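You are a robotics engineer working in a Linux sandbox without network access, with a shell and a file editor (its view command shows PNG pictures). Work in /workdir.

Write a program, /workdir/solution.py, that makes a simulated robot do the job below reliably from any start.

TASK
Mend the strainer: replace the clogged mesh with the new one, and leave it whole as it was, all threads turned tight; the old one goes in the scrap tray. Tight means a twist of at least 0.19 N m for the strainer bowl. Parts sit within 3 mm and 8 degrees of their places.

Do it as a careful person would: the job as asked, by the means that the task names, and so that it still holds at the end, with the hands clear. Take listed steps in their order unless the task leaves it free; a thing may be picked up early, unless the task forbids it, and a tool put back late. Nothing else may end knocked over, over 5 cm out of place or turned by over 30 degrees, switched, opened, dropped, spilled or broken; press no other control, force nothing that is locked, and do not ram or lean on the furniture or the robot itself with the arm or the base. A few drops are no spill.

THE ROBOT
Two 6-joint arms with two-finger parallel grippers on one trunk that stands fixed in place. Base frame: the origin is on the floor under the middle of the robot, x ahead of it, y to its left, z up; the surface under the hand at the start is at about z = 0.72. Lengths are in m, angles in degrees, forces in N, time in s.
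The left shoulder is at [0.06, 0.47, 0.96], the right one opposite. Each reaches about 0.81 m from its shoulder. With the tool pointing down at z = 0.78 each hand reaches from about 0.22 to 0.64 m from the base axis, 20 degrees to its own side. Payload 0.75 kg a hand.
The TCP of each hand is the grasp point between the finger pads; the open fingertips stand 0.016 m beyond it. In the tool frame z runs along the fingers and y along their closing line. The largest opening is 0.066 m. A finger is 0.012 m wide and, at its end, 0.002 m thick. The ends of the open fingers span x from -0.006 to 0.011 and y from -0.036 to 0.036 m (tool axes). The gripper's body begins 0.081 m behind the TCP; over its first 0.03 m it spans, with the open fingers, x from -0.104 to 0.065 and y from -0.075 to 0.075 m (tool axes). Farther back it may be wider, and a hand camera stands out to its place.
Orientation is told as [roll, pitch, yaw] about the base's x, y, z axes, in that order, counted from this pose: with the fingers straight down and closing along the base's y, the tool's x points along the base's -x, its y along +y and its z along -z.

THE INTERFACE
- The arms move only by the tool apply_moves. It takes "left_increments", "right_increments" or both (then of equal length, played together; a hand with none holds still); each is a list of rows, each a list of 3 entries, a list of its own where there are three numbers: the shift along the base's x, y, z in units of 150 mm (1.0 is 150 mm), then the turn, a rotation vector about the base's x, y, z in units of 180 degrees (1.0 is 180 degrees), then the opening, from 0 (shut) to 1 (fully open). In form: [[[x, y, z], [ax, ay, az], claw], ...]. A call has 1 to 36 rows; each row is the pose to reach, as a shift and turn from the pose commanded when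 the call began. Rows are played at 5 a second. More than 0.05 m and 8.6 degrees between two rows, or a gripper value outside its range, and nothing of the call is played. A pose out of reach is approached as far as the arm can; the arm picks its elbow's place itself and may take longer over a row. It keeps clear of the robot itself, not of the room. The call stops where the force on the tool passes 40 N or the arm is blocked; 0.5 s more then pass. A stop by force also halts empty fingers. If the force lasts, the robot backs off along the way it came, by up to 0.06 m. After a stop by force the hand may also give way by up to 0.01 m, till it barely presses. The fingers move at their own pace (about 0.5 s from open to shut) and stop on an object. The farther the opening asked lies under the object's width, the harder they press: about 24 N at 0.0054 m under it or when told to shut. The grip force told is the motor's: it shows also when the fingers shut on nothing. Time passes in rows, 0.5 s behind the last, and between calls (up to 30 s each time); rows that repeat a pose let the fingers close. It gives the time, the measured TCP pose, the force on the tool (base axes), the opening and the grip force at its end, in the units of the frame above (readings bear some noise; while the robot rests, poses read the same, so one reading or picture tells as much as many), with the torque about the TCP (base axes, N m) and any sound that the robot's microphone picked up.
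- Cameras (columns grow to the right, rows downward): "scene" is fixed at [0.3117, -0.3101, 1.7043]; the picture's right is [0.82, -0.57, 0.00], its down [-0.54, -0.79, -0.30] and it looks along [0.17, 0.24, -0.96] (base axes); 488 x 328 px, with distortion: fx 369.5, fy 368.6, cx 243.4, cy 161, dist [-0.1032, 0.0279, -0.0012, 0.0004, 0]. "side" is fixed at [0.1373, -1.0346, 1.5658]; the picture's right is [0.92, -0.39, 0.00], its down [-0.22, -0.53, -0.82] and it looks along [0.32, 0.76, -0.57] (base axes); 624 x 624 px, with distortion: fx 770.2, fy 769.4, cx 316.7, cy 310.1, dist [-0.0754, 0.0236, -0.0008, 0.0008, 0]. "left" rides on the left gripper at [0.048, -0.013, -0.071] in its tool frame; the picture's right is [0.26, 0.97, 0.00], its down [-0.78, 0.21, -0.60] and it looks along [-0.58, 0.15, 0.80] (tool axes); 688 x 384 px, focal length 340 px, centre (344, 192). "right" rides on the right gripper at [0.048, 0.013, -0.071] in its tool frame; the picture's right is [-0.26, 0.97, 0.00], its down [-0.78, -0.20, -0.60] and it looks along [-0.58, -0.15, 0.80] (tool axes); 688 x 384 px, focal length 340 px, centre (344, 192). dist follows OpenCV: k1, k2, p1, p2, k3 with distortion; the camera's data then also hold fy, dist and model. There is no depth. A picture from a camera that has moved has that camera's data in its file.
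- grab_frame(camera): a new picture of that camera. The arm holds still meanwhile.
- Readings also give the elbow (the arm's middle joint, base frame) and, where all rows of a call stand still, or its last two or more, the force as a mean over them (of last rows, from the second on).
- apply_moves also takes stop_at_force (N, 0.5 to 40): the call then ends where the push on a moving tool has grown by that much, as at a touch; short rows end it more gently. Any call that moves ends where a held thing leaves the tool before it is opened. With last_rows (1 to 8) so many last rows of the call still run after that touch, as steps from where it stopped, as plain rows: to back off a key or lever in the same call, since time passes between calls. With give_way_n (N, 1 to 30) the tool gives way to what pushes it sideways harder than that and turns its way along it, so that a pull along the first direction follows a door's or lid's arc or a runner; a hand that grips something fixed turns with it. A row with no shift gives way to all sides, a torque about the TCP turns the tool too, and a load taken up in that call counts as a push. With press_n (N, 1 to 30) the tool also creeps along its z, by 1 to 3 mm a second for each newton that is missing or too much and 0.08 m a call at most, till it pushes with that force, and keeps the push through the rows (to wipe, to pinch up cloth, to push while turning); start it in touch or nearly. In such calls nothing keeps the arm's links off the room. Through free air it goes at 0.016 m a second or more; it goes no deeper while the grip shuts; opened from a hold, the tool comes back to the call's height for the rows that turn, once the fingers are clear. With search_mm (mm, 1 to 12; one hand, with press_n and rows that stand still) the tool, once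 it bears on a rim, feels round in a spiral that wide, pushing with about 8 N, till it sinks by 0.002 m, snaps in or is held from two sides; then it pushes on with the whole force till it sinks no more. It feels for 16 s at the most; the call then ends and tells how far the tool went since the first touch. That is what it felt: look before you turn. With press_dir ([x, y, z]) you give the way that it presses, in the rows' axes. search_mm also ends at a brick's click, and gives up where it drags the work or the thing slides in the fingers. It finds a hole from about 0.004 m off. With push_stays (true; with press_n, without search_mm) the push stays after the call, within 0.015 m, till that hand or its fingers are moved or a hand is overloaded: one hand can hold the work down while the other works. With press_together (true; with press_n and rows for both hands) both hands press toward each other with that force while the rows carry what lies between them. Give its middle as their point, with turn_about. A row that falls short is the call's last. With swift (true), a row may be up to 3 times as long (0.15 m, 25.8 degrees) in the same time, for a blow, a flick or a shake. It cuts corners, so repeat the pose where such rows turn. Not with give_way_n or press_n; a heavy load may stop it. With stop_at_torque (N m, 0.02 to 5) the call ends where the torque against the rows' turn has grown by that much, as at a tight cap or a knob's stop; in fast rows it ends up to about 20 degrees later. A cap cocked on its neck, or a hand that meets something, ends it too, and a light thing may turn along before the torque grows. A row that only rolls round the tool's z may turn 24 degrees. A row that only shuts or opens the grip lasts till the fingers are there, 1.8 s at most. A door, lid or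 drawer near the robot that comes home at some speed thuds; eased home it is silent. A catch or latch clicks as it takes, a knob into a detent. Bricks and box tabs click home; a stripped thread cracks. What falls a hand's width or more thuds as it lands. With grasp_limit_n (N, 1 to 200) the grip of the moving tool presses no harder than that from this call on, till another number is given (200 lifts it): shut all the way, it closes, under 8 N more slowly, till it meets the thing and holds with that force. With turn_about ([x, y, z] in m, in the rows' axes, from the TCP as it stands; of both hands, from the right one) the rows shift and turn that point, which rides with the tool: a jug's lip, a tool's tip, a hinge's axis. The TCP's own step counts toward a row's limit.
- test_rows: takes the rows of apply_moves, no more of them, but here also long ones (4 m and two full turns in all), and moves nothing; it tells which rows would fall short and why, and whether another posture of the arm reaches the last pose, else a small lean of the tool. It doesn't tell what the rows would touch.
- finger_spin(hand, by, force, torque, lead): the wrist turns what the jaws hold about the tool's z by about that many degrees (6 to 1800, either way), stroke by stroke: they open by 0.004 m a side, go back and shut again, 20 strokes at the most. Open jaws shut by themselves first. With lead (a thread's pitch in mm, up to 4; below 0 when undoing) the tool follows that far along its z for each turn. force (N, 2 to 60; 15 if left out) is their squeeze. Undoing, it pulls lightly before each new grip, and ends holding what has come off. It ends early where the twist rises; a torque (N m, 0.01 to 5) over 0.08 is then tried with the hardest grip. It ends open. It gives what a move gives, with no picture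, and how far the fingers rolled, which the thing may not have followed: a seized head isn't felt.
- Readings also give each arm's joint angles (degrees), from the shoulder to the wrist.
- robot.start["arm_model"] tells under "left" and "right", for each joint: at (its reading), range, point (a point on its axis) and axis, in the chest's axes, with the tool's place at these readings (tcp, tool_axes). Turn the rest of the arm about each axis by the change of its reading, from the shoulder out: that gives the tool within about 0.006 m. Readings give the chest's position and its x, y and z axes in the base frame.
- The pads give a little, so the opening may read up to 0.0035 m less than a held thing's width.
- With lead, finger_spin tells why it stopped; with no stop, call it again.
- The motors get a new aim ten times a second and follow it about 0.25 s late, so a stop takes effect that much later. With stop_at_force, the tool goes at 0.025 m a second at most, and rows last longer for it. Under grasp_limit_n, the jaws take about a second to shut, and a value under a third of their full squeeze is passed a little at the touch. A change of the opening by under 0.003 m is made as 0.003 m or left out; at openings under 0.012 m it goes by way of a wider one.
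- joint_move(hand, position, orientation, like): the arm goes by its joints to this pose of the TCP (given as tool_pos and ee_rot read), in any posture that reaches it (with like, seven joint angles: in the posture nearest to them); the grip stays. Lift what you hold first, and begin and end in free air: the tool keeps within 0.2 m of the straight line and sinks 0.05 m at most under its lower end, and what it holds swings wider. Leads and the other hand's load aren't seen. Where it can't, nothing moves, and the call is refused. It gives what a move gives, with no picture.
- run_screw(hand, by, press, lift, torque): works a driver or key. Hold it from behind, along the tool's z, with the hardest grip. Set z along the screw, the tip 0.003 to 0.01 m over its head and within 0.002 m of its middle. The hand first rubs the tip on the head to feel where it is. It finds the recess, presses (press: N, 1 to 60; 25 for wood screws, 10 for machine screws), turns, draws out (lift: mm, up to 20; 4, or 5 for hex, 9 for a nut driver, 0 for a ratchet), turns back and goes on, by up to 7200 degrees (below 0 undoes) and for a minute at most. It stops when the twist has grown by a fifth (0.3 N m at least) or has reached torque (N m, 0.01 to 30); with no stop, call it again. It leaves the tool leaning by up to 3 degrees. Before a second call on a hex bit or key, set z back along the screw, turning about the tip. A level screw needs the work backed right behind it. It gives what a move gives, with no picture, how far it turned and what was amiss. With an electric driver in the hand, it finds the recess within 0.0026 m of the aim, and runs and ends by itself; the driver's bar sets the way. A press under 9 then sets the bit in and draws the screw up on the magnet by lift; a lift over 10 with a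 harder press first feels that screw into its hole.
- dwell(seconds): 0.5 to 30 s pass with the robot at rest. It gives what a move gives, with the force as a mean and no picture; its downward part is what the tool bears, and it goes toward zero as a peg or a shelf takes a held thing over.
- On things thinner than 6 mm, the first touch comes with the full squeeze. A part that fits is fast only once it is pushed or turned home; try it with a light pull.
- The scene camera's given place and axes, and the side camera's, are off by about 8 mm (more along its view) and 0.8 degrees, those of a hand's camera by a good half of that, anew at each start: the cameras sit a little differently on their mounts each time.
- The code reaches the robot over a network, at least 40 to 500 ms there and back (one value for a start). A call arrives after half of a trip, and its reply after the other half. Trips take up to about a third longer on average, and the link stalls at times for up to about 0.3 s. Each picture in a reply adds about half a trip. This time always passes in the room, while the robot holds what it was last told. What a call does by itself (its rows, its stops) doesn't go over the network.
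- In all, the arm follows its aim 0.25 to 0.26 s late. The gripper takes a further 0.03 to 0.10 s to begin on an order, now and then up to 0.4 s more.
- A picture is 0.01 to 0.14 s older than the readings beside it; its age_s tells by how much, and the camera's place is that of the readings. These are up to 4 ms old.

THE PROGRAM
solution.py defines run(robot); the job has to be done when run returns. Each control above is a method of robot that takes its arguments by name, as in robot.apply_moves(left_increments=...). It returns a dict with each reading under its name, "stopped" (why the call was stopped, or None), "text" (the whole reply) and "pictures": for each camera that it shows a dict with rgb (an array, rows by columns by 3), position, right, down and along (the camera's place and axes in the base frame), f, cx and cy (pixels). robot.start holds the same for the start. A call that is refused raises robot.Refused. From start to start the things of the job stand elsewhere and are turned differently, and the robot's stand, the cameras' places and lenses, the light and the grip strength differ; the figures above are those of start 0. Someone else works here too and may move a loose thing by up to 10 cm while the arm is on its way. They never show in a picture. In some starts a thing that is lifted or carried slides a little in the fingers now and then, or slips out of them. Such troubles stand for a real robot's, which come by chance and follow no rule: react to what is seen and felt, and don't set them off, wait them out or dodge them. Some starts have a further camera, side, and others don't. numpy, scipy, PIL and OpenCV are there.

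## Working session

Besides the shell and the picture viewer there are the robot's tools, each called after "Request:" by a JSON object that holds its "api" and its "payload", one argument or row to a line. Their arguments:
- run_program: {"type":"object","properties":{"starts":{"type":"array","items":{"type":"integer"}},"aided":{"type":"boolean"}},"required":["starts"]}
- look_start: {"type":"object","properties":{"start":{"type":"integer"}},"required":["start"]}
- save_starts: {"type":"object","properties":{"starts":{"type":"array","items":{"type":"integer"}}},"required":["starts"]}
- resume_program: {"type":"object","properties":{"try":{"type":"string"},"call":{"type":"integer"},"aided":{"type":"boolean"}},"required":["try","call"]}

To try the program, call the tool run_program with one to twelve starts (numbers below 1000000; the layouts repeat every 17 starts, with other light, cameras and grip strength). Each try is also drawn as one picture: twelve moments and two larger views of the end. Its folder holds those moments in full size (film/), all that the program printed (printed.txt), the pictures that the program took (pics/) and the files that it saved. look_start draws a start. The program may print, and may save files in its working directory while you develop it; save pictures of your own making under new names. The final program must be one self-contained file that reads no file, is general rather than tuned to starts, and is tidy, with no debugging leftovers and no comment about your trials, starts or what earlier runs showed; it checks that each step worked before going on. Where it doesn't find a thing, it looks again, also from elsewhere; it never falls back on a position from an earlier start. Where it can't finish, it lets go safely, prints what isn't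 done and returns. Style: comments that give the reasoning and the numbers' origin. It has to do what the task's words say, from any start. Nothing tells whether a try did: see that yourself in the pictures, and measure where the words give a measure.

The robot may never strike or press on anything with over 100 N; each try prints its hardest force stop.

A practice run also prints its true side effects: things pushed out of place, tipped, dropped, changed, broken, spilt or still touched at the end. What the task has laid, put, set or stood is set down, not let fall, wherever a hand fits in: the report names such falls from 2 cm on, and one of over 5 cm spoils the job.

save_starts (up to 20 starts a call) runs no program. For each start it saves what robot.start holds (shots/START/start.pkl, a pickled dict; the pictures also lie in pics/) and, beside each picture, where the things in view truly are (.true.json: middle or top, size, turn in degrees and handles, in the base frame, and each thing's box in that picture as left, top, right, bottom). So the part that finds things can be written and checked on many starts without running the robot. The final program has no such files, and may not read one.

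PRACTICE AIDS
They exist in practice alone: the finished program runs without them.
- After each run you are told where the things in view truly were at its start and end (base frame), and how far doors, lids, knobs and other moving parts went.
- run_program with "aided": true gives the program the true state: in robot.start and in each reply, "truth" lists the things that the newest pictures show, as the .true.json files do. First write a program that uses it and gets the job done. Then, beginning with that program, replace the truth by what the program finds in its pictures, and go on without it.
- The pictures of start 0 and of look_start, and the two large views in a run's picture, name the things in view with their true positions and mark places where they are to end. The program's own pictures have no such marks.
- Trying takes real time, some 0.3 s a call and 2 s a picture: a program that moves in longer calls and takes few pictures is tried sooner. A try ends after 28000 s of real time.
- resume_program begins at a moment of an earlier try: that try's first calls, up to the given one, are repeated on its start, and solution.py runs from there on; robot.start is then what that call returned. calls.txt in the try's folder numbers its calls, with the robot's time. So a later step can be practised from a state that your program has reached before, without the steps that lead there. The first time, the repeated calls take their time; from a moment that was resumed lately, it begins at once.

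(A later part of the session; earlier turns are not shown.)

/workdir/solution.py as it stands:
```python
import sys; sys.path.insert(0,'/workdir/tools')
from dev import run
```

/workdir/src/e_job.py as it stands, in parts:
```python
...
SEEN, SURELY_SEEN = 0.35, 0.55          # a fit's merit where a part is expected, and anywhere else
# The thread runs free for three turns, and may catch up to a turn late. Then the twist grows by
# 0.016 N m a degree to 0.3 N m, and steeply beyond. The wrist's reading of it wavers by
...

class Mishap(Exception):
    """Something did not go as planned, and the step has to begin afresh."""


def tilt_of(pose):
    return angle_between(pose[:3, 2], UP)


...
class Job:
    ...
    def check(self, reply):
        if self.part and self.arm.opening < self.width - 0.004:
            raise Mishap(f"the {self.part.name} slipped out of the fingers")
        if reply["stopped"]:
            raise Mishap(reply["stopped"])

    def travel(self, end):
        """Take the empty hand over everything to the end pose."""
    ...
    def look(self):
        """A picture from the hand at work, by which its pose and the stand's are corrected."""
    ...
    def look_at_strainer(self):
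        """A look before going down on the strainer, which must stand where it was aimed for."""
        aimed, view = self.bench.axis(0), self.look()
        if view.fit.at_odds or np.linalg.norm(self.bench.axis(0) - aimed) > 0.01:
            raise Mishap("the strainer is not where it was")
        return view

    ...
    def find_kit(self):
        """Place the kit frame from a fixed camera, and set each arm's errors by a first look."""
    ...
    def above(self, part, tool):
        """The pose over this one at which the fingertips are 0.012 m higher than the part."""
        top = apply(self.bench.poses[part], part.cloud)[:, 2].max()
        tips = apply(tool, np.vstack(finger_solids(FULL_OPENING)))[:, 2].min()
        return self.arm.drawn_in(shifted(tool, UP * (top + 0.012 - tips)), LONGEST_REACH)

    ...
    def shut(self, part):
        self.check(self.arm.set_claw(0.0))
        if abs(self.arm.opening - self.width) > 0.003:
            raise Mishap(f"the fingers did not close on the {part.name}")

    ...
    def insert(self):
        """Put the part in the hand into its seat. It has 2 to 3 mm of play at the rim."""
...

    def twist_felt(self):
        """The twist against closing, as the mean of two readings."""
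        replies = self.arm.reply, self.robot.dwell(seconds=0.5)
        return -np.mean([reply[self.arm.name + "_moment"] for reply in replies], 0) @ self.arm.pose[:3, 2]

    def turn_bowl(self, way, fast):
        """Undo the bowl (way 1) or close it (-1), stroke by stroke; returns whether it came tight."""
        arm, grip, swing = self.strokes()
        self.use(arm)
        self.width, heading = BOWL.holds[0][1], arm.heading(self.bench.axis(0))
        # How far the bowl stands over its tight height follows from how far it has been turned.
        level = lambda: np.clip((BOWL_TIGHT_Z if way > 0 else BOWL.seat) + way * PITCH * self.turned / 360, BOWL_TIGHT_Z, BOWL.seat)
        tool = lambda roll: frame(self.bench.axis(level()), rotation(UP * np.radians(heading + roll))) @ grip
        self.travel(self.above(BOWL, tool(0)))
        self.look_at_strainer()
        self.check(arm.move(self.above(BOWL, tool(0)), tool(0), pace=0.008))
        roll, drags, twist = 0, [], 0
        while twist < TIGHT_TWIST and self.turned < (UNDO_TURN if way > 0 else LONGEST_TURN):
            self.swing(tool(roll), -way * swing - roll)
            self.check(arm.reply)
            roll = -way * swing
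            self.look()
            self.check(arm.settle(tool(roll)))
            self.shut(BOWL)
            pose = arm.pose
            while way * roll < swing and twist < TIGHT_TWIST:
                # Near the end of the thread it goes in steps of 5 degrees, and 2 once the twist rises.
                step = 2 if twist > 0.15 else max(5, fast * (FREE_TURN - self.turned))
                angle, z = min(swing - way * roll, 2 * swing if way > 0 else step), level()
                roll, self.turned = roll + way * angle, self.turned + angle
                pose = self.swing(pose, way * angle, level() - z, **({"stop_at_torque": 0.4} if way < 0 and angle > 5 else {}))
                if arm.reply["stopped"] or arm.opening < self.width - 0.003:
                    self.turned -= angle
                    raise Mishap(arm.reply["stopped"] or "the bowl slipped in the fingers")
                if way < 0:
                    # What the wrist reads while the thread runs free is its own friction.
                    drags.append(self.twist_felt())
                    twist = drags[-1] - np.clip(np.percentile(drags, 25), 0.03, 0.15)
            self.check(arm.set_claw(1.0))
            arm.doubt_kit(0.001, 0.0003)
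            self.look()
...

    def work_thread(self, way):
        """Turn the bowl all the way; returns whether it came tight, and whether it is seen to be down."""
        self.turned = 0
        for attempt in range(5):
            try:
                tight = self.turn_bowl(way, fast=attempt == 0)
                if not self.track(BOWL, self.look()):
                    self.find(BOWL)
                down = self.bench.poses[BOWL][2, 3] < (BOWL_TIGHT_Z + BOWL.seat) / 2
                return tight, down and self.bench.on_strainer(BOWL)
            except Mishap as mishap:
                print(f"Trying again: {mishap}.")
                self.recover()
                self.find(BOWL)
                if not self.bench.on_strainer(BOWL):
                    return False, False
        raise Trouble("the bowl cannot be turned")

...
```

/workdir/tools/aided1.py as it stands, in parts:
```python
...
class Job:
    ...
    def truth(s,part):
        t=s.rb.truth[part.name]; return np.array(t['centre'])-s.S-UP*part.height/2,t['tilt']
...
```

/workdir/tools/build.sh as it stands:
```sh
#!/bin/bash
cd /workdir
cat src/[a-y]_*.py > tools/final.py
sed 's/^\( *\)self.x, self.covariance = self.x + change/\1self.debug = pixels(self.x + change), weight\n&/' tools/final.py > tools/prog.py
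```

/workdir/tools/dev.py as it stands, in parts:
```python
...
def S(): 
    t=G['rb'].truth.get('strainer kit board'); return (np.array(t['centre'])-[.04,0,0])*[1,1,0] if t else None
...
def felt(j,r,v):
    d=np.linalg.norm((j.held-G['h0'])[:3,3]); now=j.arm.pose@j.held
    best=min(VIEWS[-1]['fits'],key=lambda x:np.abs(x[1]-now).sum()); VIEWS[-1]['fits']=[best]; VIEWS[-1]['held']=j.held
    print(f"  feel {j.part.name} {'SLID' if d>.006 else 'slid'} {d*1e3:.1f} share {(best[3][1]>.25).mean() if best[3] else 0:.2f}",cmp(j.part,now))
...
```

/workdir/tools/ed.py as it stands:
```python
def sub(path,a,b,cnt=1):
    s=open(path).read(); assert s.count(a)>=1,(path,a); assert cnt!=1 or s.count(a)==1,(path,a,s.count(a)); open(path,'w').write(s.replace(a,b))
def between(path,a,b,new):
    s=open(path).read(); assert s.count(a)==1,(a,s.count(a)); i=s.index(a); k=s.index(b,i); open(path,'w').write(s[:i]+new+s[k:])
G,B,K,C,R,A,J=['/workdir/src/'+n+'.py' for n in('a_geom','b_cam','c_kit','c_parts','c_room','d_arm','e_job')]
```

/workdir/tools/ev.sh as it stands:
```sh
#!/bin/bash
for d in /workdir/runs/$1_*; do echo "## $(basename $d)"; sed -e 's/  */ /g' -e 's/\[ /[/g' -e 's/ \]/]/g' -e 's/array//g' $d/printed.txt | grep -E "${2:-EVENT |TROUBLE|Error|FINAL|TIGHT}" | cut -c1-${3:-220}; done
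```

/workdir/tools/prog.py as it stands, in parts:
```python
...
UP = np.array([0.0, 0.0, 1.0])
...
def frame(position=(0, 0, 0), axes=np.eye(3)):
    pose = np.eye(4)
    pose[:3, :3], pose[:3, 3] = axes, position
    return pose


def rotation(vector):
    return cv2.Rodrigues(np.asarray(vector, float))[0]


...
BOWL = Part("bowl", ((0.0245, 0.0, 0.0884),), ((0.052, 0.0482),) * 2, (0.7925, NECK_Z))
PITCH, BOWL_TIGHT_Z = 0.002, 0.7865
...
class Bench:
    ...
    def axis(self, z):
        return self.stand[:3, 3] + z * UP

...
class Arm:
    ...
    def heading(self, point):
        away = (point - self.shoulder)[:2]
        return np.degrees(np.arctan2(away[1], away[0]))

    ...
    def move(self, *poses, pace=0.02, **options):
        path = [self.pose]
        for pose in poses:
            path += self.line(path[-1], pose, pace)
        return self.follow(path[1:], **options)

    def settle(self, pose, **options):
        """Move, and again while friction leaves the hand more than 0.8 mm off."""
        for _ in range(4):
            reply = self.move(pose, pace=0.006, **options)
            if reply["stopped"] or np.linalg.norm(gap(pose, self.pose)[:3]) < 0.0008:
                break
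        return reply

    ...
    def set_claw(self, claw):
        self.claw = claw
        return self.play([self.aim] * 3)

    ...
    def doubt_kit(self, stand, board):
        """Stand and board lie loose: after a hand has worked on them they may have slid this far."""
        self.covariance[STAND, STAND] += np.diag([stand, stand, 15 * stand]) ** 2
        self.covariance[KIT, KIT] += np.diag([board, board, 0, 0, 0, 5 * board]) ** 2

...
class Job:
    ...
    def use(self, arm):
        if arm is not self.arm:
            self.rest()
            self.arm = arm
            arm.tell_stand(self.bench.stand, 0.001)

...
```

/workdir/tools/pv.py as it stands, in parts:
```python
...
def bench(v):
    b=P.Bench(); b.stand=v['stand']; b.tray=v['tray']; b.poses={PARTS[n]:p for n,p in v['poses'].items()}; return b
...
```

```bash
cd /workdir; tools/ev.sh 039 'Trying|Giving|CRASH|STOP|WATCH M|THREAD -|SLID|mended' 170; for r in runs/039*; do echo -n "$r: "; grep twist $r/printed.txt | awk '{printf "%s ",$2}' | rev | cut -c1-70 | rev; echo; done | grep .
```

```text
## 039_start266
THREAD -1 (np.True_, np.True_) turned 1097
The strainer is mended.
## 039_start267
Trying again: the plug is not where it was.
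THREAD -1 (np.True_, np.True_) turned 1097
The strainer is mended.
## 039_start268
THREAD -1 (np.True_, np.True_) turned 1092
The strainer is mended.
## 039_start269
THREAD -1 (np.True_, np.True_) turned 1229
The strainer is mended.
## 039_start270
THREAD -1 (np.True_, np.True_) turned 1097
The strainer is mended.
## 039_start271
THREAD -1 (np.True_, np.True_) turned 1103
The strainer is mended.
## 039_start272
THREAD -1 (np.True_, np.True_) turned 1139
The strainer is mended.
## 039_start273
THREAD -1 (np.True_, np.True_) turned 1091
The strainer is mended.
## 039_start274
THREAD -1 (np.True_, np.True_) turned 1083
The strainer is mended.
## 039_start275
THREAD -1 (np.True_, np.True_) turned 1110
The strainer is mended.
## 039_start276
THREAD -1 (np.True_, np.True_) turned 1079
The strainer is mended.
## 039_start277
THREAD -1 (np.True_, np.True_) turned 1150
The strainer is mended.
runs/039_start266: 
runs/039_start267: 
runs/039_start268: 
runs/039_start269: 
runs/039_start270: 
runs/039_start271: 
runs/039_start272: 
runs/039_start273: 
runs/039_start274: 
runs/039_start275: 
runs/039_start276: 
runs/039_start277: bash: rev: command not found
bash: rev: command not found
bash: rev: command not found
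bash: rev: command not found
bash: rev: command not found
bash: rev: command not found
bash: rev: command not found
bash: rev: command not found
bash: rev: command not found
bash: rev: command not found
bash: rev: command not found
bash: rev: command not found
bash: rev: command not found
bash: rev: command not found
bash: rev: command not found
bash: rev: command not found
bash: rev: command not found
bash: rev: command not found
bash: rev: command not found
bash: rev: command not found
bash: rev: command not found
bash: rev: command not found
bash: rev: command not found
bash: rev: command not found
```

```bash
cd /workdir; for r in runs/039*; do echo -n "${r#runs/}: "; grep twist $r/printed.txt | tail -14 | awk '{printf "%s ",$2}'; echo; done; grep -E 'PLAN|FOUND|Trying|STROKES|END' runs/039_start267/printed.txt; ls runs/039_start267; grep -h END runs/039*/printed.txt | tr '\n' ' '
```

```text
039_start266: 0.01 0.06 0.08 0.08 0.08 0.10 0.08 0.22 0.21 0.23 0.24 0.27 0.22 0.37 
039_start267: 0.03 -0.04 0.05 0.02 -0.02 -0.12 -0.04 -0.07 0.03 0.12 0.15 0.21 0.13 0.45 
039_start268: 0.07 0.09 0.06 0.09 0.01 0.03 0.11 0.22 0.23 0.30 0.29 0.24 0.33 0.36 
039_start269: -0.03 0.04 0.08 0.09 -0.02 -0.03 0.08 0.01 0.02 0.06 0.11 0.22 0.24 0.36 
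039_start270: 0.07 0.06 -0.04 0.05 0.06 0.05 0.06 0.19 0.21 0.23 0.25 0.29 0.23 0.35 
039_start271: 0.01 0.09 0.08 0.02 0.10 0.09 0.02 0.07 0.12 0.22 0.20 0.26 0.33 0.41 
039_start272: -0.05 0.00 0.01 0.04 0.05 0.05 0.04 0.03 0.15 0.08 0.16 0.21 0.22 0.38 
039_start273: 0.05 0.04 0.05 0.07 0.07 0.07 0.07 0.05 0.07 0.20 0.14 0.31 0.32 0.36 
039_start274: 0.09 0.00 0.07 0.17 0.24 0.23 0.28 0.32 0.35 0.33 0.37 0.38 0.38 0.53 
039_start275: 0.06 0.10 0.05 0.03 0.05 0.06 -0.02 0.01 0.07 0.10 0.14 0.14 0.18 0.35 
039_start276: 0.06 0.05 0.08 -0.03 -0.02 0.02 0.03 0.09 0.13 0.10 0.28 0.30 0.36 
039_start277: 0.07 0.07 0.09 0.07 0.08 0.07 0.11 0.11 0.25 0.25 0.27 0.33 0.30 0.40 
  FOUND new mesh at [53.6 147.3 764.1] tilt 0 err [0.6 -1.7 -0.9] truetilt 0
STROKES right lean 20 swing 60
PLAN bowl right lean 18 roll -158 open 66 tilt 0 spot [2.0 -130.0 732.0]
PLAN plug right lean 18 roll -158 open 66 tilt 0 spot [-62.0 -130.0 732.0]
PLAN clogged mesh right lean 18 roll -158 open 66 tilt 0 spot [68.0 -248.0 736.0]
PLAN new mesh left lean 30 roll 156 open 66 tilt 0 spot [-0.3 -1.2 782.0]
PLAN plug right lean 18 roll 156 open 66 tilt 0 spot [0.2 0.1 840.0]
Trying again: the plug is not where it was.
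  FOUND plug at [-82.7 -195.2 743.1] tilt 0 err [-0.7 -1.2 -0.9] truetilt 0
PLAN plug right lean 18 roll -157 open 66 tilt 0 spot [-0.7 0.5 840.0]
PLAN bowl right lean 18 roll -157 open 66 tilt 0 spot [-0.3 0.7 792.5]
STROKES right lean 20 swing 60
END cpu 18 calls 461 views 98
bare.pkl
calls.txt
film
film.png
log.pkl
pics
printed.txt
solution.py
views.pkl
END cpu 14 calls 338 views 70 END cpu 18 calls 461 views 98 END cpu 16 calls 325 views 70 END cpu 14 calls 397 views 72 END cpu 15 calls 346 views 70 END cpu 14 calls 341 views 70 END cpu 16 calls 457 views 94 END cpu 15 calls 342 views 72 END cpu 14 calls 346 views 70 END cpu 14 calls 352 views 78 END cpu 13 calls 338 views 70 END cpu 15 calls 362 views 70 
```

View /workdir/runs/039_start267/film.png

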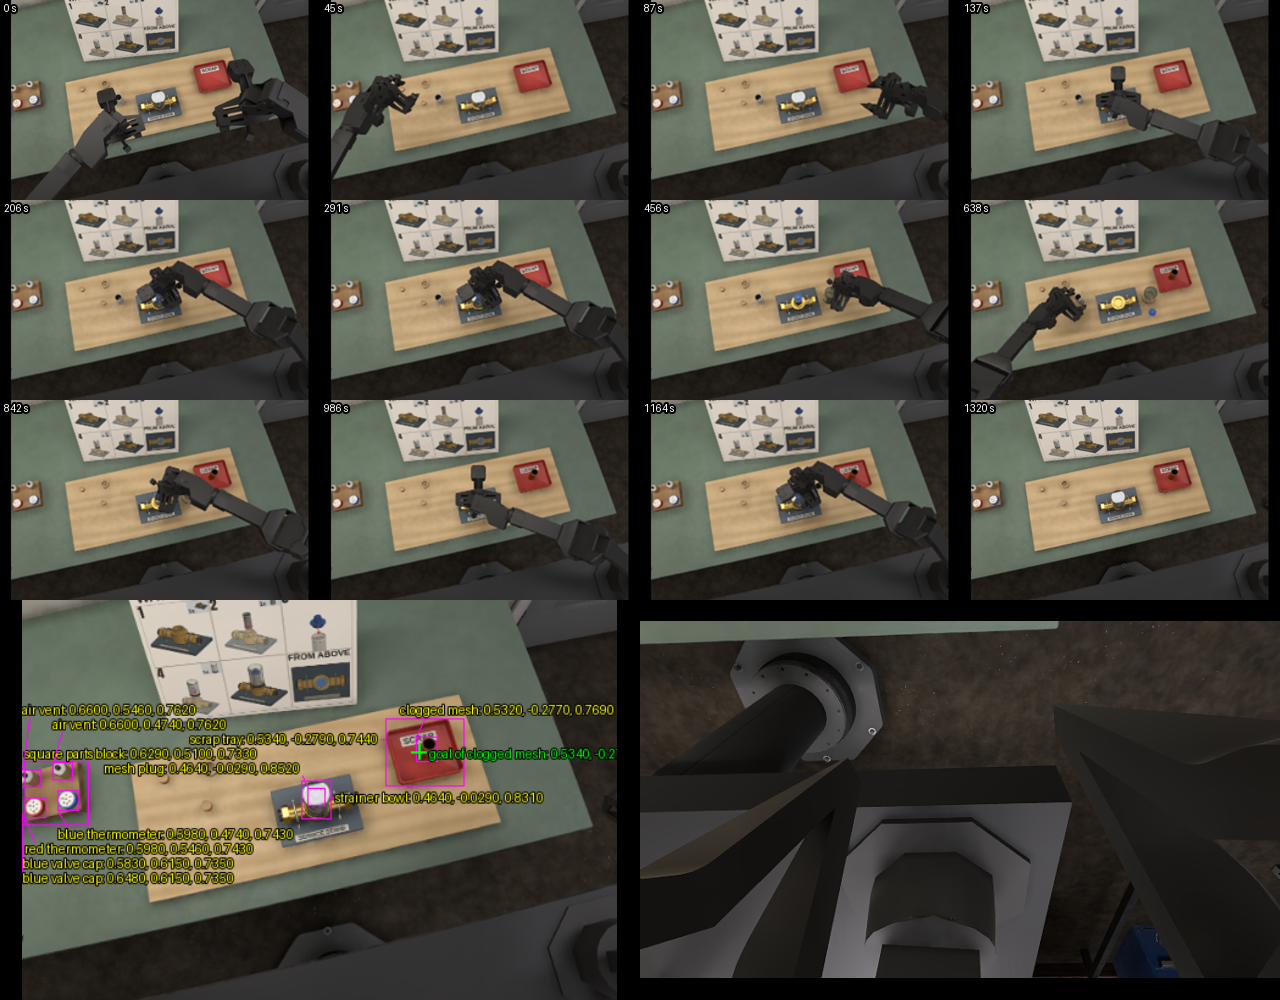

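```bash
cd /workdir; grep -il crack runs/*/printed.txt runs/*/calls.txt | head; cat > /tmp/t1.py <<'E'
import glob,re,numpy as np
A=[]
for f in sorted(glob.glob('/workdir/runs/0[23][0-9]_*/printed.txt')):
    t=[float(x) for x in re.findall(r'^  twist (-?[\d.]+)',open(f).read(),re.M)]
    if len(t)>14 and t[-1]>.3:
        base=np.median(t[:-9]); A.append(np.r_[np.array(t[-9:])-base,base,np.std(t[:-9])])
A=np.array(A); print(len(A)); np.set_printoptions(precision=2,suppress=True,linewidth=150)
print('mean',A.mean(0)); print('min',A.min(0)); print('max',A.max(0))
m=A[:,6:9].mean(1); print(A[np.argsort(m)[:8]])
E
python3 /tmp/t1.py; ls runs | head -30 | tr '\n' ' '; grep -l -iE 'moment|torque' runs/00*/printed.txt | head
```

```text
34
mean [0.01 0.04 0.07 0.12 0.17 0.19 0.23 0.24 0.39 0.03 0.04]
min [-0.09 -0.07 -0.07 -0.01  0.03  0.08  0.09  0.13  0.29 -0.09  0.02]
max [0.21 0.25 0.24 0.27 0.28 0.29 0.36 0.31 0.93 0.08 0.08]
[[ 0.01 -0.07 -0.04  0.02  0.05  0.09  0.09  0.13  0.3   0.05  0.03]
 [ 0.    0.    0.01  0.09  0.05  0.19  0.13  0.17  0.31  0.07  0.03]
 [ 0.03  0.03  0.04  0.15  0.13  0.1   0.16  0.14  0.31  0.04  0.06]
 [-0.06 -0.03  0.02  0.07  0.18  0.17  0.2   0.18  0.3   0.06  0.03]
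 [ 0.05  0.03  0.17  0.16  0.18  0.19  0.22  0.17  0.32  0.05  0.03]
 [-0.05  0.02 -0.07  0.07  0.1   0.19  0.19  0.24  0.3   0.04  0.03]
 [ 0.01  0.01  0.15  0.16  0.18  0.21  0.24  0.18  0.3   0.04  0.04]
 [-0.01  0.01  0.01  0.06  0.2   0.14  0.12  0.29  0.33  0.    0.04]]
002_start3 005_start1 005_start2 005_start5 006_start1 006_start3 006_start8 007_start3 008_start1 008_start22 008_start3 009_start3 010_start3 011_start3 012_start3 013_start3 014_start3 015_start3 016_start3 017_start3 018_start3 019_start22 020_start3 021_start3 022_start0 022_start3 023_start4 024_start100 024_start101 024_start104 runs/002_start3/printed.txt
```

```bash
cd /workdir; cat > tools/x_twist.py <<'E'
# development only: the bowl's true angle against the twist that is read
import sys,numpy as np, dev, prog as P
def main(rb):
    j=P.Job(rb); j.find_kit(); felt=P.Job.twist_felt
    def yaw():
        rb.grab_frame(camera=j.arm.name); return rb.truth['strainer bowl']['yaw'],rb.truth['strainer stand']['yaw']
    def F(s):
        r=felt(s)
        if s.turned>1050 and S['log']: print('PROFILE %.0f %.2f'%(s.turned,r),yaw())
        return r
    P.Job.twist_felt=F; S={'log':True}
    for k,tt in enumerate((.3,.3,.3,.55)):
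        P.UNDO_TURN=10; P.TIGHT_TWIST=tt; j.turned=0
        strokes=j.strokes; j.strokes=lambda: strokes()[:2]+(50,)
        j.turn_bowl(1,True); j.strokes=strokes; print('UNDONE',j.turned,yaw())
        j.turned=1080-j.turned; j.turn_bowl(-1,True); print('CLOSED',j.turned,yaw())
def run(robot): dev.run(robot,main)
E
printf "import sys; sys.path.insert(0,'/workdir/tools')\nfrom x_twist import run\n" > solution.py; cat tools/devlog.py
```

```text
import pickle, numpy as np, time
np.set_printoptions(precision=2,suppress=True,linewidth=200)
LOG=[]
class Logged:
    def __init__(s,robot): s.r=robot; s.start=robot.start; s.Refused=robot.Refused; s.n=0; s.truth={}; s.note(robot.start)
    def note(s,r):
        for t in r.get('truth',[]) or []:
            if 'centre' in t: s.truth[t['name']]=t
    def __getattr__(s,k):
        f=getattr(s.r,k)
        def g(**kw):
            r=f(**kw); s.n+=1; s.note(r); LOG.append((k,kw,{a:b for a,b in r.items() if a!='pictures'})); return r
        return g
    def tr(s,*names):
        return {n:(s.truth[n]['centre'],s.truth[n]['yaw'],s.truth[n]['tilt']) for n in names}
```

Request:
{"api": "run_program", "payload": {
  "starts": [275,267],
  "aided": true
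}}

```text
start 275: the program ran to its end; ended at 594 s after 295 calls; force stops 0; side effects: none; picture: runs/040_start275/film.png
truly, at the start (base frame, m): new mesh middle [0.495, 0.131, 0.765], turned -26.0 degrees; mesh plug middle [0.413, -0.13, 0.852], turned -90.0 degrees; strainer bowl middle [0.413, -0.13, 0.831], turned -90.0 degrees; clogged mesh middle [0.413, -0.13, 0.815], turned -90.0 degrees; scrap tray top [0.483, -0.38, 0.736], turned -90.0 degrees; strainer stand middle [0.413, -0.13, 0.765], turned -90.0 degrees; strainer kit board middle [0.453, -0.13, 0.732], turned -90.0 degrees; scrap tray middle [0.483, -0.38, 0.744], turned -90.0 degrees
truly, at the end (base frame, m): new mesh middle [0.496, 0.131, 0.765], turned -26.0 degrees; mesh plug middle [0.414, -0.13, 0.852], turned -90.0 degrees; strainer bowl middle [0.414, -0.13, 0.831], turned -90.0 degrees; clogged mesh middle [0.414, -0.13, 0.815], turned -90.0 degrees; scrap tray top [0.484, -0.38, 0.736], turned -90.0 degrees; strainer stand middle [0.414, -0.13, 0.765], turned -90.0 degrees; strainer kit board middle [0.454, -0.13, 0.732], turned -90.0 degrees; scrap tray middle [0.484, -0.38, 0.744], turned -90.0 degrees; blue valve cap middle [0.533, 0.515, 0.735], turned -90.0 degrees; red thermometer middle [0.548, 0.446, 0.743], turned -90.0 degrees; blue valve cap middle [0.533, 0.58, 0.735], turned -90.0 degrees; leaflet middle [0.765, -0.152, 0.853], turned -88.0 degrees; blue thermometer middle [0.548, 0.374, 0.743], turned -90.0 degrees; air vent middle [0.61, 0.446, 0.762], turned -90.0 degrees; square parts block middle [0.579, 0.41, 0.733], turned -90.0 degrees; blue valve cap middle [0.598, 0.515, 0.735], turned -90.0 degrees

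start 267: the program ran to its end; ended at 645 s after 277 calls; force stops 0; side effects: none; picture: runs/040_start267/film.png
truly, at the start (base frame, m): new mesh middle [0.516, 0.119, 0.765], turned -72.0 degrees; mesh plug middle [0.463, -0.03, 0.852], turned -90.0 degrees; strainer bowl middle [0.463, -0.03, 0.831], turned -90.0 degrees; clogged mesh middle [0.463, -0.03, 0.815], turned -90.0 degrees; scrap tray top [0.533, -0.28, 0.736], turned -90.0 degrees; strainer stand middle [0.463, -0.03, 0.765], turned -90.0 degrees; strainer kit board middle [0.503, -0.03, 0.732], turned -90.0 degrees
truly, at the end (base frame, m): new mesh middle [0.516, 0.119, 0.765], turned -72.0 degrees; mesh plug middle [0.463, -0.029, 0.852], turned -91.0 degrees; strainer bowl middle [0.462, -0.029, 0.831], turned -91.0 degrees; clogged mesh middle [0.463, -0.029, 0.815], turned -91.0 degrees; scrap tray top [0.533, -0.28, 0.736], turned -90.0 degrees; strainer stand middle [0.462, -0.029, 0.765], turned -91.0 degrees; strainer kit board middle [0.503, -0.03, 0.732], turned -90.0 degrees; scrap tray middle [0.533, -0.28, 0.744], turned -90.0 degrees; leaflet middle [0.804, 0.026, 0.853], turned -97.0 degrees; blue thermometer middle [0.598, 0.474, 0.743], turned -90.0 degrees; red thermometer middle [0.598, 0.546, 0.743], turned -90.0 degrees; blue valve cap middle [0.583, 0.615, 0.735], turned -90.0 degrees; square parts block middle [0.629, 0.51, 0.733], turned -90.0 degrees; blue valve cap middle [0.583, 0.68, 0.735], turned -90.0 degrees; air vent middle [0.66, 0.474, 0.762], turned -90.0 degrees; air vent middle [0.66, 0.546, 0.762], turned -90.0 degrees
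```

```bash
cd /workdir; for r in runs/040*; do echo $r; grep -E 'PROFILE|UNDONE|CLOSED|CRASH|Error|Mishap|crack' $r/printed.txt | sed 's/PROFILE //; s/[(),]//g' | awk '/UNDONE|CLOSED/{printf "\n%s\n",$0; next} {printf "%s:%s/%s/%s  ",$1,$2,$3,$4}'; done
```

```text
runs/040_start267

UNDONE 100 10.0 -90.0
1055:0.13/-69.0/-90.0  1060:0.15/-74.0/-90.0  1065:0.13/-79.0/-90.0  1070:0.32/-83.0/-90.0  1072:0.33/-85.0/-90.0  1074:0.26/-87.0/-90.0  1076:0.33/-89.0/-90.0  1078:0.46/-90.0/-90.0  
CLOSED 1078 -90.0 -90.0

UNDONE 100 10.0 -90.0
1055:0.12/-67.0/-90.0  1060:0.15/-72.0/-90.0  1065:0.26/-77.0/-90.0  1067:0.19/-79.0/-90.0  1069:0.28/-81.0/-90.0  1071:0.28/-83.0/-90.0  1073:0.30/-85.0/-90.0  1075:0.32/-87.0/-90.0  1077:0.30/-89.0/-90.0  1079:0.41/-90.0/-90.0  1081:0.74/-90.0/-90.0  
CLOSED 1081 -90.0 -90.0

UNDONE 100 10.0 -90.0
1055:0.09/-69.0/-90.0  1060:0.07/-74.0/-90.0  1065:0.17/-78.0/-90.0  1070:0.20/-83.0/-90.0  1072:0.10/-85.0/-90.0  1077:0.21/-90.0/-90.0  1079:0.56/-90.0/-90.0  
CLOSED 1079 -90.0 -90.0

UNDONE 100 10.0 -90.0
1055:0.10/-69.0/-90.0  1060:0.15/-74.0/-90.0  1065:0.28/-78.0/-90.0  1067:0.17/-80.0/-90.0  1072:0.19/-86.0/-90.0  1077:0.21/-90.0/-90.0  1082:0.91/-91.0/-91.0  
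CLOSED 1082 -91.0 -91.0
runs/040_start275

UNDONE 100 10.0 -90.0
1055:0.05/-65.0/-90.0  1060:0.18/-70.0/-90.0  1065:0.16/-75.0/-90.0  1070:0.33/-79.0/-90.0  1072:0.32/-81.0/-90.0  1074:0.36/-83.0/-90.0  
CLOSED 1074 -83.0 -90.0

UNDONE 100 17.0 -90.0
1055:0.00/-57.0/-90.0  1060:0.06/-62.0/-90.0  1065:0.11/-66.0/-90.0  1070:0.20/-71.0/-90.0  1072:0.20/-73.0/-90.0  1074:0.17/-75.0/-90.0  1079:0.23/-80.0/-90.0  1081:0.32/-82.0/-90.0  1083:0.31/-83.0/-90.0  1085:0.38/-85.0/-90.0  
CLOSED 1085 -85.0 -90.0

UNDONE 100 16.0 -90.0
1055:0.03/-58.0/-90.0  1060:0.05/-63.0/-90.0  1065:0.07/-68.0/-90.0  1070:0.19/-73.0/-90.0  1075:0.26/-77.0/-90.0  1077:0.17/-79.0/-90.0  1082:0.29/-84.0/-90.0  1084:0.38/-86.0/-90.0  
CLOSED 1084 -85.0 -90.0

UNDONE 100 15.0 -90.0
1055:0.05/-60.0/-90.0  1060:0.12/-64.0/-90.0  1065:0.20/-69.0/-90.0  1067:0.15/-71.0/-90.0  1072:0.25/-76.0/-90.0  1074:0.27/-78.0/-90.0  1076:0.32/-80.0/-90.0  1078:0.27/-82.0/-90.0  1080:0.39/-83.0/-90.0  1082:0.42/-85.0/-90.0  1084:0.37/-87.0/-90.0  1086:0.34/-89.0/-90.0  1088:0.47/-90.0/-90.0  1090:0.43/-90.0/-90.0  1092:0.26/-90.0/-90.0  1097:0.12/-90.0/-90.0  1102:0.67/-90.0/-90.0  
CLOSED 1102 -90.0 -90.0
```

```bash
cd /workdir; cat > /tmp/e6.py <<'E'
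import sys; sys.path.insert(0,'/workdir/tools')
from ed import *
between(J,'# The thread runs free','\n\nclass Mishap','''# The thread has three turns, and may catch up to a turn late. Over its last 28 degrees the twist
# grows to 0.3 N m; then the bowl is home, and each further degree would add 0.15 N m.
FREE_TURN, UNDO_TURN, LONGEST_TURN = 1040, 1300, 1560
TIGHT_TWIST, HOME_TWIST = 0.19, 0.42    # what the task asks for, and what only a bowl that is home gives
''')
between(J,'    def twist_felt','    def work_thread','''    def twist_felt(self):
        """The twist against closing, as the mean of two readings."""
        replies = self.arm.reply, self.robot.dwell(seconds=0.5)
        return -np.mean([reply[self.arm.name + "_moment"] for reply in replies], 0) @ self.arm.pose[:3, 2]

    def turn_bowl(self, way, fast):
        """Undo the bowl (way 1) or close it (-1), stroke by stroke; returns whether it came tight.

        If `fast`, the bowl is taken to be at the start of its thread and the free turns go in whole strokes.
        """
        arm, grip, swing = self.strokes()
        self.use(arm)
        self.width, heading = BOWL.holds[0][1], arm.heading(self.bench.axis(0))

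        def level():
            begun = BOWL_TIGHT_Z if way > 0 else BOWL.seat
            return np.clip(begun + way * PITCH * self.turned / 360, BOWL_TIGHT_Z, BOWL.seat)

        def tool(roll):
            return frame(self.bench.axis(level()), rotation(UP * np.radians(heading + roll))) @ grip

        self.travel(self.above(BOWL, tool(0)))
        self.look_at_strainer()
        self.check(arm.move(self.above(BOWL, tool(0)), tool(0), pace=0.008))
        roll, gauge = 0, TwistGauge()
        while not gauge.tight and self.turned < (UNDO_TURN if way > 0 else LONGEST_TURN):
            self.swing(tool(roll), -way * swing - roll)
            self.check(arm.reply)
            roll = -way * swing
            self.look()
            self.check(arm.settle(tool(roll)))
            self.shut(BOWL)
            pose = arm.pose
            while way * roll < swing and not gauge.tight:
                # Near the end of the thread it goes in steps of 5 degrees, and of 2 once the twist rises.
                step = 2 if gauge.rising else max(5, fast * (FREE_TURN - self.turned))
                angle, z = min(swing - way * roll, 2 * swing if way > 0 else step), level()
                roll, self.turned = roll + way * angle, self.turned + angle
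                guard = {"stop_at_torque": 0.4} if way < 0 and angle > 5 else {}
                pose = self.swing(pose, way * angle, level() - z, **guard)
                if arm.reply["stopped"] or arm.opening < self.width - 0.003:
                    self.turned -= angle
                    raise Mishap(arm.reply["stopped"] or "the bowl slipped in the fingers")
                if way < 0:
                    gauge.note(self.twist_felt())
            self.check(arm.set_claw(1.0))
            arm.doubt_kit(0.001, 0.0003)
            self.look()
        self.swing(tool(roll), -roll)
        self.bench.poses[BOWL] = frame(self.bench.axis(level()))
        self.check(arm.move(self.above(BOWL, tool(0)), pace=0.01))
        return gauge.tight

''')
sub(J,'''def tilt_of(pose):''','''class TwistGauge:
    """Judges the twists read while the bowl is closed step by step."""

    def __init__(self):
        self.readings, self.rising, self.tight = [], False, False

    def note(self, reading):
        self.readings.append(reading)
        # What the wrist reads while the thread runs free is its own friction.
        twists = np.array(self.readings) - np.clip(np.percentile(self.readings, 25), 0.03, 0.15)
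        self.rising = twists[-3:].max() > 0.14
        # A reading wavers by 0.05 N m, so that one over the mark proves nothing. Either the bowl is
        # felt to be home, or, as weak jaws slide before that, it has kept over the mark for 16 degrees.
        self.tight = twists[-1] > HOME_TWIST or (twists[-12:] > TIGHT_TWIST).sum() >= 8


def tilt_of(pose):''')
E
python3 /tmp/e6.py; tools/build.sh; sed -i 's/for k,tt in enumerate((.3,.3,.3,.55)):/for k in range(5):/; s/ P.TIGHT_TWIST=tt;//' tools/x_twist.py
```

```text
(no output)
```

Request:
{"api": "run_program", "payload": {
  "starts": [275,272,276,269],
  "aided": true
}}

```text
start 275: the program ran to its end; ended at 769 s after 403 calls; force stops 0; side effects: none; picture: runs/041_start275/film.png
truly, at the start (base frame, m): new mesh middle [0.495, 0.131, 0.765], turned -26.0 degrees; mesh plug middle [0.413, -0.13, 0.852], turned -90.0 degrees; strainer bowl middle [0.413, -0.13, 0.831], turned -90.0 degrees; clogged mesh middle [0.413, -0.13, 0.815], turned -90.0 degrees; scrap tray top [0.483, -0.38, 0.736], turned -90.0 degrees; strainer stand middle [0.413, -0.13, 0.765], turned -90.0 degrees; strainer kit board middle [0.453, -0.13, 0.732], turned -90.0 degrees; scrap tray middle [0.483, -0.38, 0.744], turned -90.0 degrees
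truly, at the end (base frame, m): new mesh middle [0.496, 0.131, 0.765], turned -26.0 degrees; mesh plug middle [0.414, -0.13, 0.852], turned -90.0 degrees; strainer bowl middle [0.414, -0.13, 0.831], turned -90.0 degrees; clogged mesh middle [0.414, -0.13, 0.815], turned -90.0 degrees; scrap tray top [0.484, -0.38, 0.736], turned -90.0 degrees; strainer stand middle [0.414, -0.13, 0.765], turned -90.0 degrees; strainer kit board middle [0.454, -0.13, 0.732], turned -90.0 degrees; scrap tray middle [0.484, -0.38, 0.744], turned -90.0 degrees; blue valve cap middle [0.533, 0.515, 0.735], turned -90.0 degrees; red thermometer middle [0.548, 0.446, 0.743], turned -90.0 degrees; blue valve cap middle [0.533, 0.58, 0.735], turned -90.0 degrees; leaflet middle [0.765, -0.152, 0.853], turned -88.0 degrees; blue thermometer middle [0.548, 0.374, 0.743], turned -90.0 degrees; air vent middle [0.61, 0.446, 0.762], turned -90.0 degrees; square parts block middle [0.579, 0.41, 0.733], turned -90.0 degrees; blue valve cap middle [0.598, 0.515, 0.735], turned -90.0 degrees

start 272: the program ran to its end; ended at 802 s after 403 calls; force stops 0; side effects: none; picture: runs/041_start272/film.png
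truly, at the start (base frame, m): new mesh middle [0.463, 0.127, 0.765], turned 153.0 degrees; mesh plug middle [0.513, -0.08, 0.852], turned -90.0 degrees; strainer bowl middle [0.513, -0.08, 0.831], turned -90.0 degrees; clogged mesh middle [0.513, -0.08, 0.815], turned -90.0 degrees; scrap tray top [0.583, -0.33, 0.736], turned -90.0 degrees; scrap tray middle [0.583, -0.33, 0.744], turned -90.0 degrees; strainer stand middle [0.513, -0.08, 0.765], turned -90.0 degrees; strainer kit board middle [0.553, -0.08, 0.732], turned -90.0 degrees
truly, at the end (base frame, m): new mesh middle [0.464, 0.128, 0.765], turned 153.0 degrees; mesh plug middle [0.514, -0.079, 0.852], turned -90.0 degrees; strainer bowl middle [0.514, -0.079, 0.831], turned -90.0 degrees; clogged mesh middle [0.514, -0.079, 0.815], turned -90.0 degrees; scrap tray top [0.583, -0.329, 0.736], turned -90.0 degrees; strainer stand middle [0.514, -0.079, 0.765], turned -90.0 degrees; strainer kit board middle [0.553, -0.079, 0.732], turned -90.0 degrees; scrap tray middle [0.583, -0.329, 0.744], turned -90.0 degrees; leaflet middle [0.861, -0.119, 0.853], turned -88.0 degrees; red thermometer middle [0.648, 0.496, 0.743], turned -90.0 degrees; blue thermometer middle [0.648, 0.424, 0.743], turned -90.0 degrees

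start 276: the program ran to its end; ended at 762 s after 403 calls; force stops 0; side effects: none; picture: runs/041_start276/film.png
truly, at the start (base frame, m): new mesh middle [0.428, 0.204, 0.765], turned 177.0 degrees; mesh plug middle [0.413, -0.03, 0.852], turned -90.0 degrees; strainer bowl middle [0.413, -0.03, 0.831], turned -90.0 degrees; clogged mesh middle [0.413, -0.03, 0.815], turned -90.0 degrees; scrap tray top [0.483, -0.28, 0.736], turned -90.0 degrees; strainer stand middle [0.413, -0.03, 0.765], turned -90.0 degrees; strainer kit board middle [0.453, -0.03, 0.732], turned -90.0 degrees; scrap tray middle [0.483, -0.28, 0.744], turned -90.0 degrees
truly, at the end (base frame, m): new mesh middle [0.429, 0.205, 0.765], turned 177.0 degrees; mesh plug middle [0.413, -0.029, 0.852], turned -91.0 degrees; strainer bowl middle [0.413, -0.029, 0.831], turned -92.0 degrees; clogged mesh middle [0.413, -0.029, 0.815], turned -91.0 degrees; scrap tray top [0.483, -0.279, 0.736], turned -90.0 degrees; strainer stand middle [0.413, -0.029, 0.765], turned -92.0 degrees; strainer kit board middle [0.454, -0.029, 0.732], turned -90.0 degrees; scrap tray middle [0.483, -0.279, 0.744], turned -90.0 degrees; blue thermometer middle [0.548, 0.474, 0.743], turned -90.0 degrees; red thermometer middle [0.548, 0.546, 0.743], turned -90.0 degrees; leaflet middle [0.772, 0.01, 0.853], turned -96.0 degrees; square parts block middle [0.579, 0.51, 0.733], turned -90.0 degrees; air vent middle [0.61, 0.474, 0.762], turned -90.0 degrees; air vent middle [0.61, 0.546, 0.762], turned -90.0 degrees; blue valve cap middle [0.598, 0.615, 0.735], turned -90.0 degrees

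start 269: the program ran to its end; ended at 808 s after 401 calls; force stops 0; side effects: none; picture: runs/041_start269/film.png
truly, at the start (base frame, m): new mesh middle [0.478, 0.171, 0.765], turned 101.0 degrees; mesh plug middle [0.463, -0.08, 0.852], turned -90.0 degrees; strainer bowl middle [0.463, -0.08, 0.831], turned -90.0 degrees; clogged mesh middle [0.463, -0.08, 0.815], turned -90.0 degrees; scrap tray top [0.533, -0.33, 0.736], turned -90.0 degrees; strainer stand middle [0.463, -0.08, 0.765], turned -90.0 degrees; strainer kit board middle [0.503, -0.08, 0.732], turned -90.0 degrees; scrap tray middle [0.533, -0.33, 0.744], turned -90.0 degrees
truly, at the end (base frame, m): new mesh middle [0.478, 0.171, 0.765], turned 101.0 degrees; mesh plug middle [0.463, -0.08, 0.852], turned -90.0 degrees; strainer bowl middle [0.463, -0.079, 0.831], turned -90.0 degrees; clogged mesh middle [0.463, -0.079, 0.815], turned -90.0 degrees; scrap tray top [0.533, -0.33, 0.736], turned -90.0 degrees; strainer stand middle [0.463, -0.079, 0.765], turned -90.0 degrees; strainer kit board middle [0.503, -0.08, 0.732], turned -90.0 degrees; scrap tray middle [0.533, -0.33, 0.744], turned -90.0 degrees; leaflet middle [0.785, -0.165, 0.853], turned -93.0 degrees; red thermometer middle [0.598, 0.496, 0.743], turned -90.0 degrees; blue valve cap middle [0.583, 0.565, 0.735], turned -90.0 degrees; blue thermometer middle [0.598, 0.424, 0.743], turned -90.0 degrees; blue valve cap middle [0.583, 0.63, 0.735], turned -90.0 degrees; square parts block middle [0.629, 0.46, 0.733], turned -90.0 degrees; air vent middle [0.66, 0.496, 0.762], turned -90.0 degrees; air vent middle [0.66, 0.424, 0.762], turned -90.0 degrees
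```

```bash
cd /workdir; for r in runs/041*; do echo $r $(grep -m1 STROKES $r/printed.txt); grep -E 'PROFILE|CLOSED|CRASH|Error|Mishap|crack' $r/printed.txt | sed 's/PROFILE //; s/[(),]//g; s/\.0\b//g' | awk '/CLOSED/{printf " => %s\n",$0; next} {printf "%s/%s ",$2,$3}'; done
```

```text
runs/041_start269 STROKES right lean 0 swing 150
-0.01/-65 0.18/-69 0.21/-72 0.07/-74 0.25/-76 0.23/-77 0.32/-79 0.22/-81 0.35/-83 0.35/-85 0.34/-86 0.36/-89 0.46/-90 0.73/-90  => CLOSED 1084 -90 -90
0.08/-65 0.17/-69 0.18/-74 0.32/-79 0.33/-80 0.35/-83 0.36/-84 0.37/-86 0.34/-88 0.38/-90 0.77/-90  => CLOSED 1084 -90 -90
-0.02/-64 0.08/-69 0.22/-73 0.25/-75 0.28/-77 0.31/-79 0.29/-81 0.33/-83 0.32/-84 0.38/-86 0.35/-88  => CLOSED 1081 -88 -90
0.05/-63 0.10/-68 0.18/-72 0.21/-74 0.29/-76 0.27/-78 0.26/-80 0.33/-82 0.29/-84 0.30/-86 0.34/-87 0.31/-89 0.60/-90  => CLOSED 1085 -90 -90
0.08/-65 0.17/-70 0.14/-72 0.21/-74 0.27/-75 0.24/-77 0.33/-79 0.29/-81 0.36/-83 0.41/-85 0.37/-87 0.39/-89 0.39/-90 0.67/-90  => CLOSED 1084 -90 -90
runs/041_start272 STROKES right lean 12 swing 60
0.06/-65 0.07/-70 0.12/-74 0.11/-79 0.27/-83 0.27/-85 0.36/-87 0.30/-88 0.28/-90 0.41/-90 0.36/-90 0.31/-90  => CLOSED 1089 -90 -90
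0.05/-66 0.10/-70 0.10/-75 0.24/-79 0.10/-81 0.13/-83 0.23/-84 0.33/-86 0.35/-88 0.30/-90 0.38/-90 0.34/-90 0.34/-90 0.11/-90 0.03/-90 0.19/-90 0.56/-90  => CLOSED 1099 -90 -90
0.05/-64 0.01/-69 0.10/-74 0.11/-78 0.22/-83 0.32/-84 0.27/-86 0.25/-88 0.27/-90 0.31/-90 0.40/-90 0.28/-90 0.23/-90 0.08/-90 0.17/-90 0.45/-90 0.67/-90  => CLOSED 1099 -90 -90
0.06/-67 0.11/-71 0.13/-76 0.15/-81 0.27/-85 0.30/-87 0.32/-89 0.35/-90 0.48/-90  => CLOSED 1083 -90 -90
-0.08/-65 0.11/-70 0.13/-74 0.12/-79 0.29/-84 0.27/-85 0.26/-87 0.32/-89 0.29/-90 0.42/-90 0.33/-90 0.27/-90  => CLOSED 1089 -90 -90
runs/041_start275 STROKES right lean 0 swing 150
0.11/-65 0.19/-70 0.22/-71 0.22/-74 0.25/-75 0.28/-77 0.34/-79 0.31/-81 0.38/-83 0.33/-85 0.35/-87 0.40/-88 0.50/-90 0.66/-90  => CLOSED 1084 -90 -90
0.10/-65 0.13/-69 0.21/-74 0.27/-76 0.28/-78 0.31/-80 0.33/-82 0.36/-84 0.31/-85 0.36/-87 0.38/-90 0.52/-90 0.51/-90 0.43/-90 0.42/-90 0.41/-90  => CLOSED 1091 -90 -90
0.09/-65 0.15/-70 0.18/-75 0.29/-76 0.33/-78 0.33/-80 0.29/-82 0.30/-84 0.36/-86 0.40/-88 0.39/-90 0.55/-90  => CLOSED 1083 -90 -90
0.09/-65 0.17/-70 0.22/-74 0.25/-76 0.25/-78 0.31/-80 0.34/-82 0.29/-84 0.30/-86 0.35/-88 0.33/-90 0.62/-90  => CLOSED 1083 -90 -90
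0.12/-65 0.08/-70 0.17/-75 0.22/-79 0.27/-81 0.31/-83 0.28/-85 0.30/-87 0.28/-89 0.41/-90 0.65/-90  => CLOSED 1084 -90 -90
runs/041_start276 STROKES right lean 0 swing 150
0.08/-66 0.22/-70 0.20/-72 0.21/-74 0.26/-76 0.29/-78 0.33/-80 0.33/-82 0.35/-83 0.37/-85 0.35/-88 0.33/-90 0.73/-90  => CLOSED 1082 -90 -90
0.08/-65 0.20/-70 0.27/-75 0.30/-77 0.33/-79 0.24/-81 0.35/-83 0.37/-84 0.35/-86 0.33/-88 0.52/-90 0.96/-90  => CLOSED 1083 -90 -90
0.07/-66 0.15/-70 0.20/-75 0.20/-77 0.24/-79 0.27/-81 0.31/-83 0.38/-85 0.38/-87 0.38/-89 0.47/-90 0.79/-91  => CLOSED 1083 -91 -91
0.09/-66 0.17/-71 0.23/-76 0.25/-78 0.23/-80 0.33/-81 0.35/-83 0.36/-85 0.36/-87 0.35/-89 0.47/-91 0.79/-91  => CLOSED 1083 -91 -91
0.10/-66 0.19/-71 0.20/-73 0.21/-75 0.25/-77 0.23/-79 0.35/-80 0.28/-82 0.33/-84 0.33/-86 0.37/-88 0.38/-90 0.51/-91 1.00/-92  => CLOSED 1084 -92 -92
```

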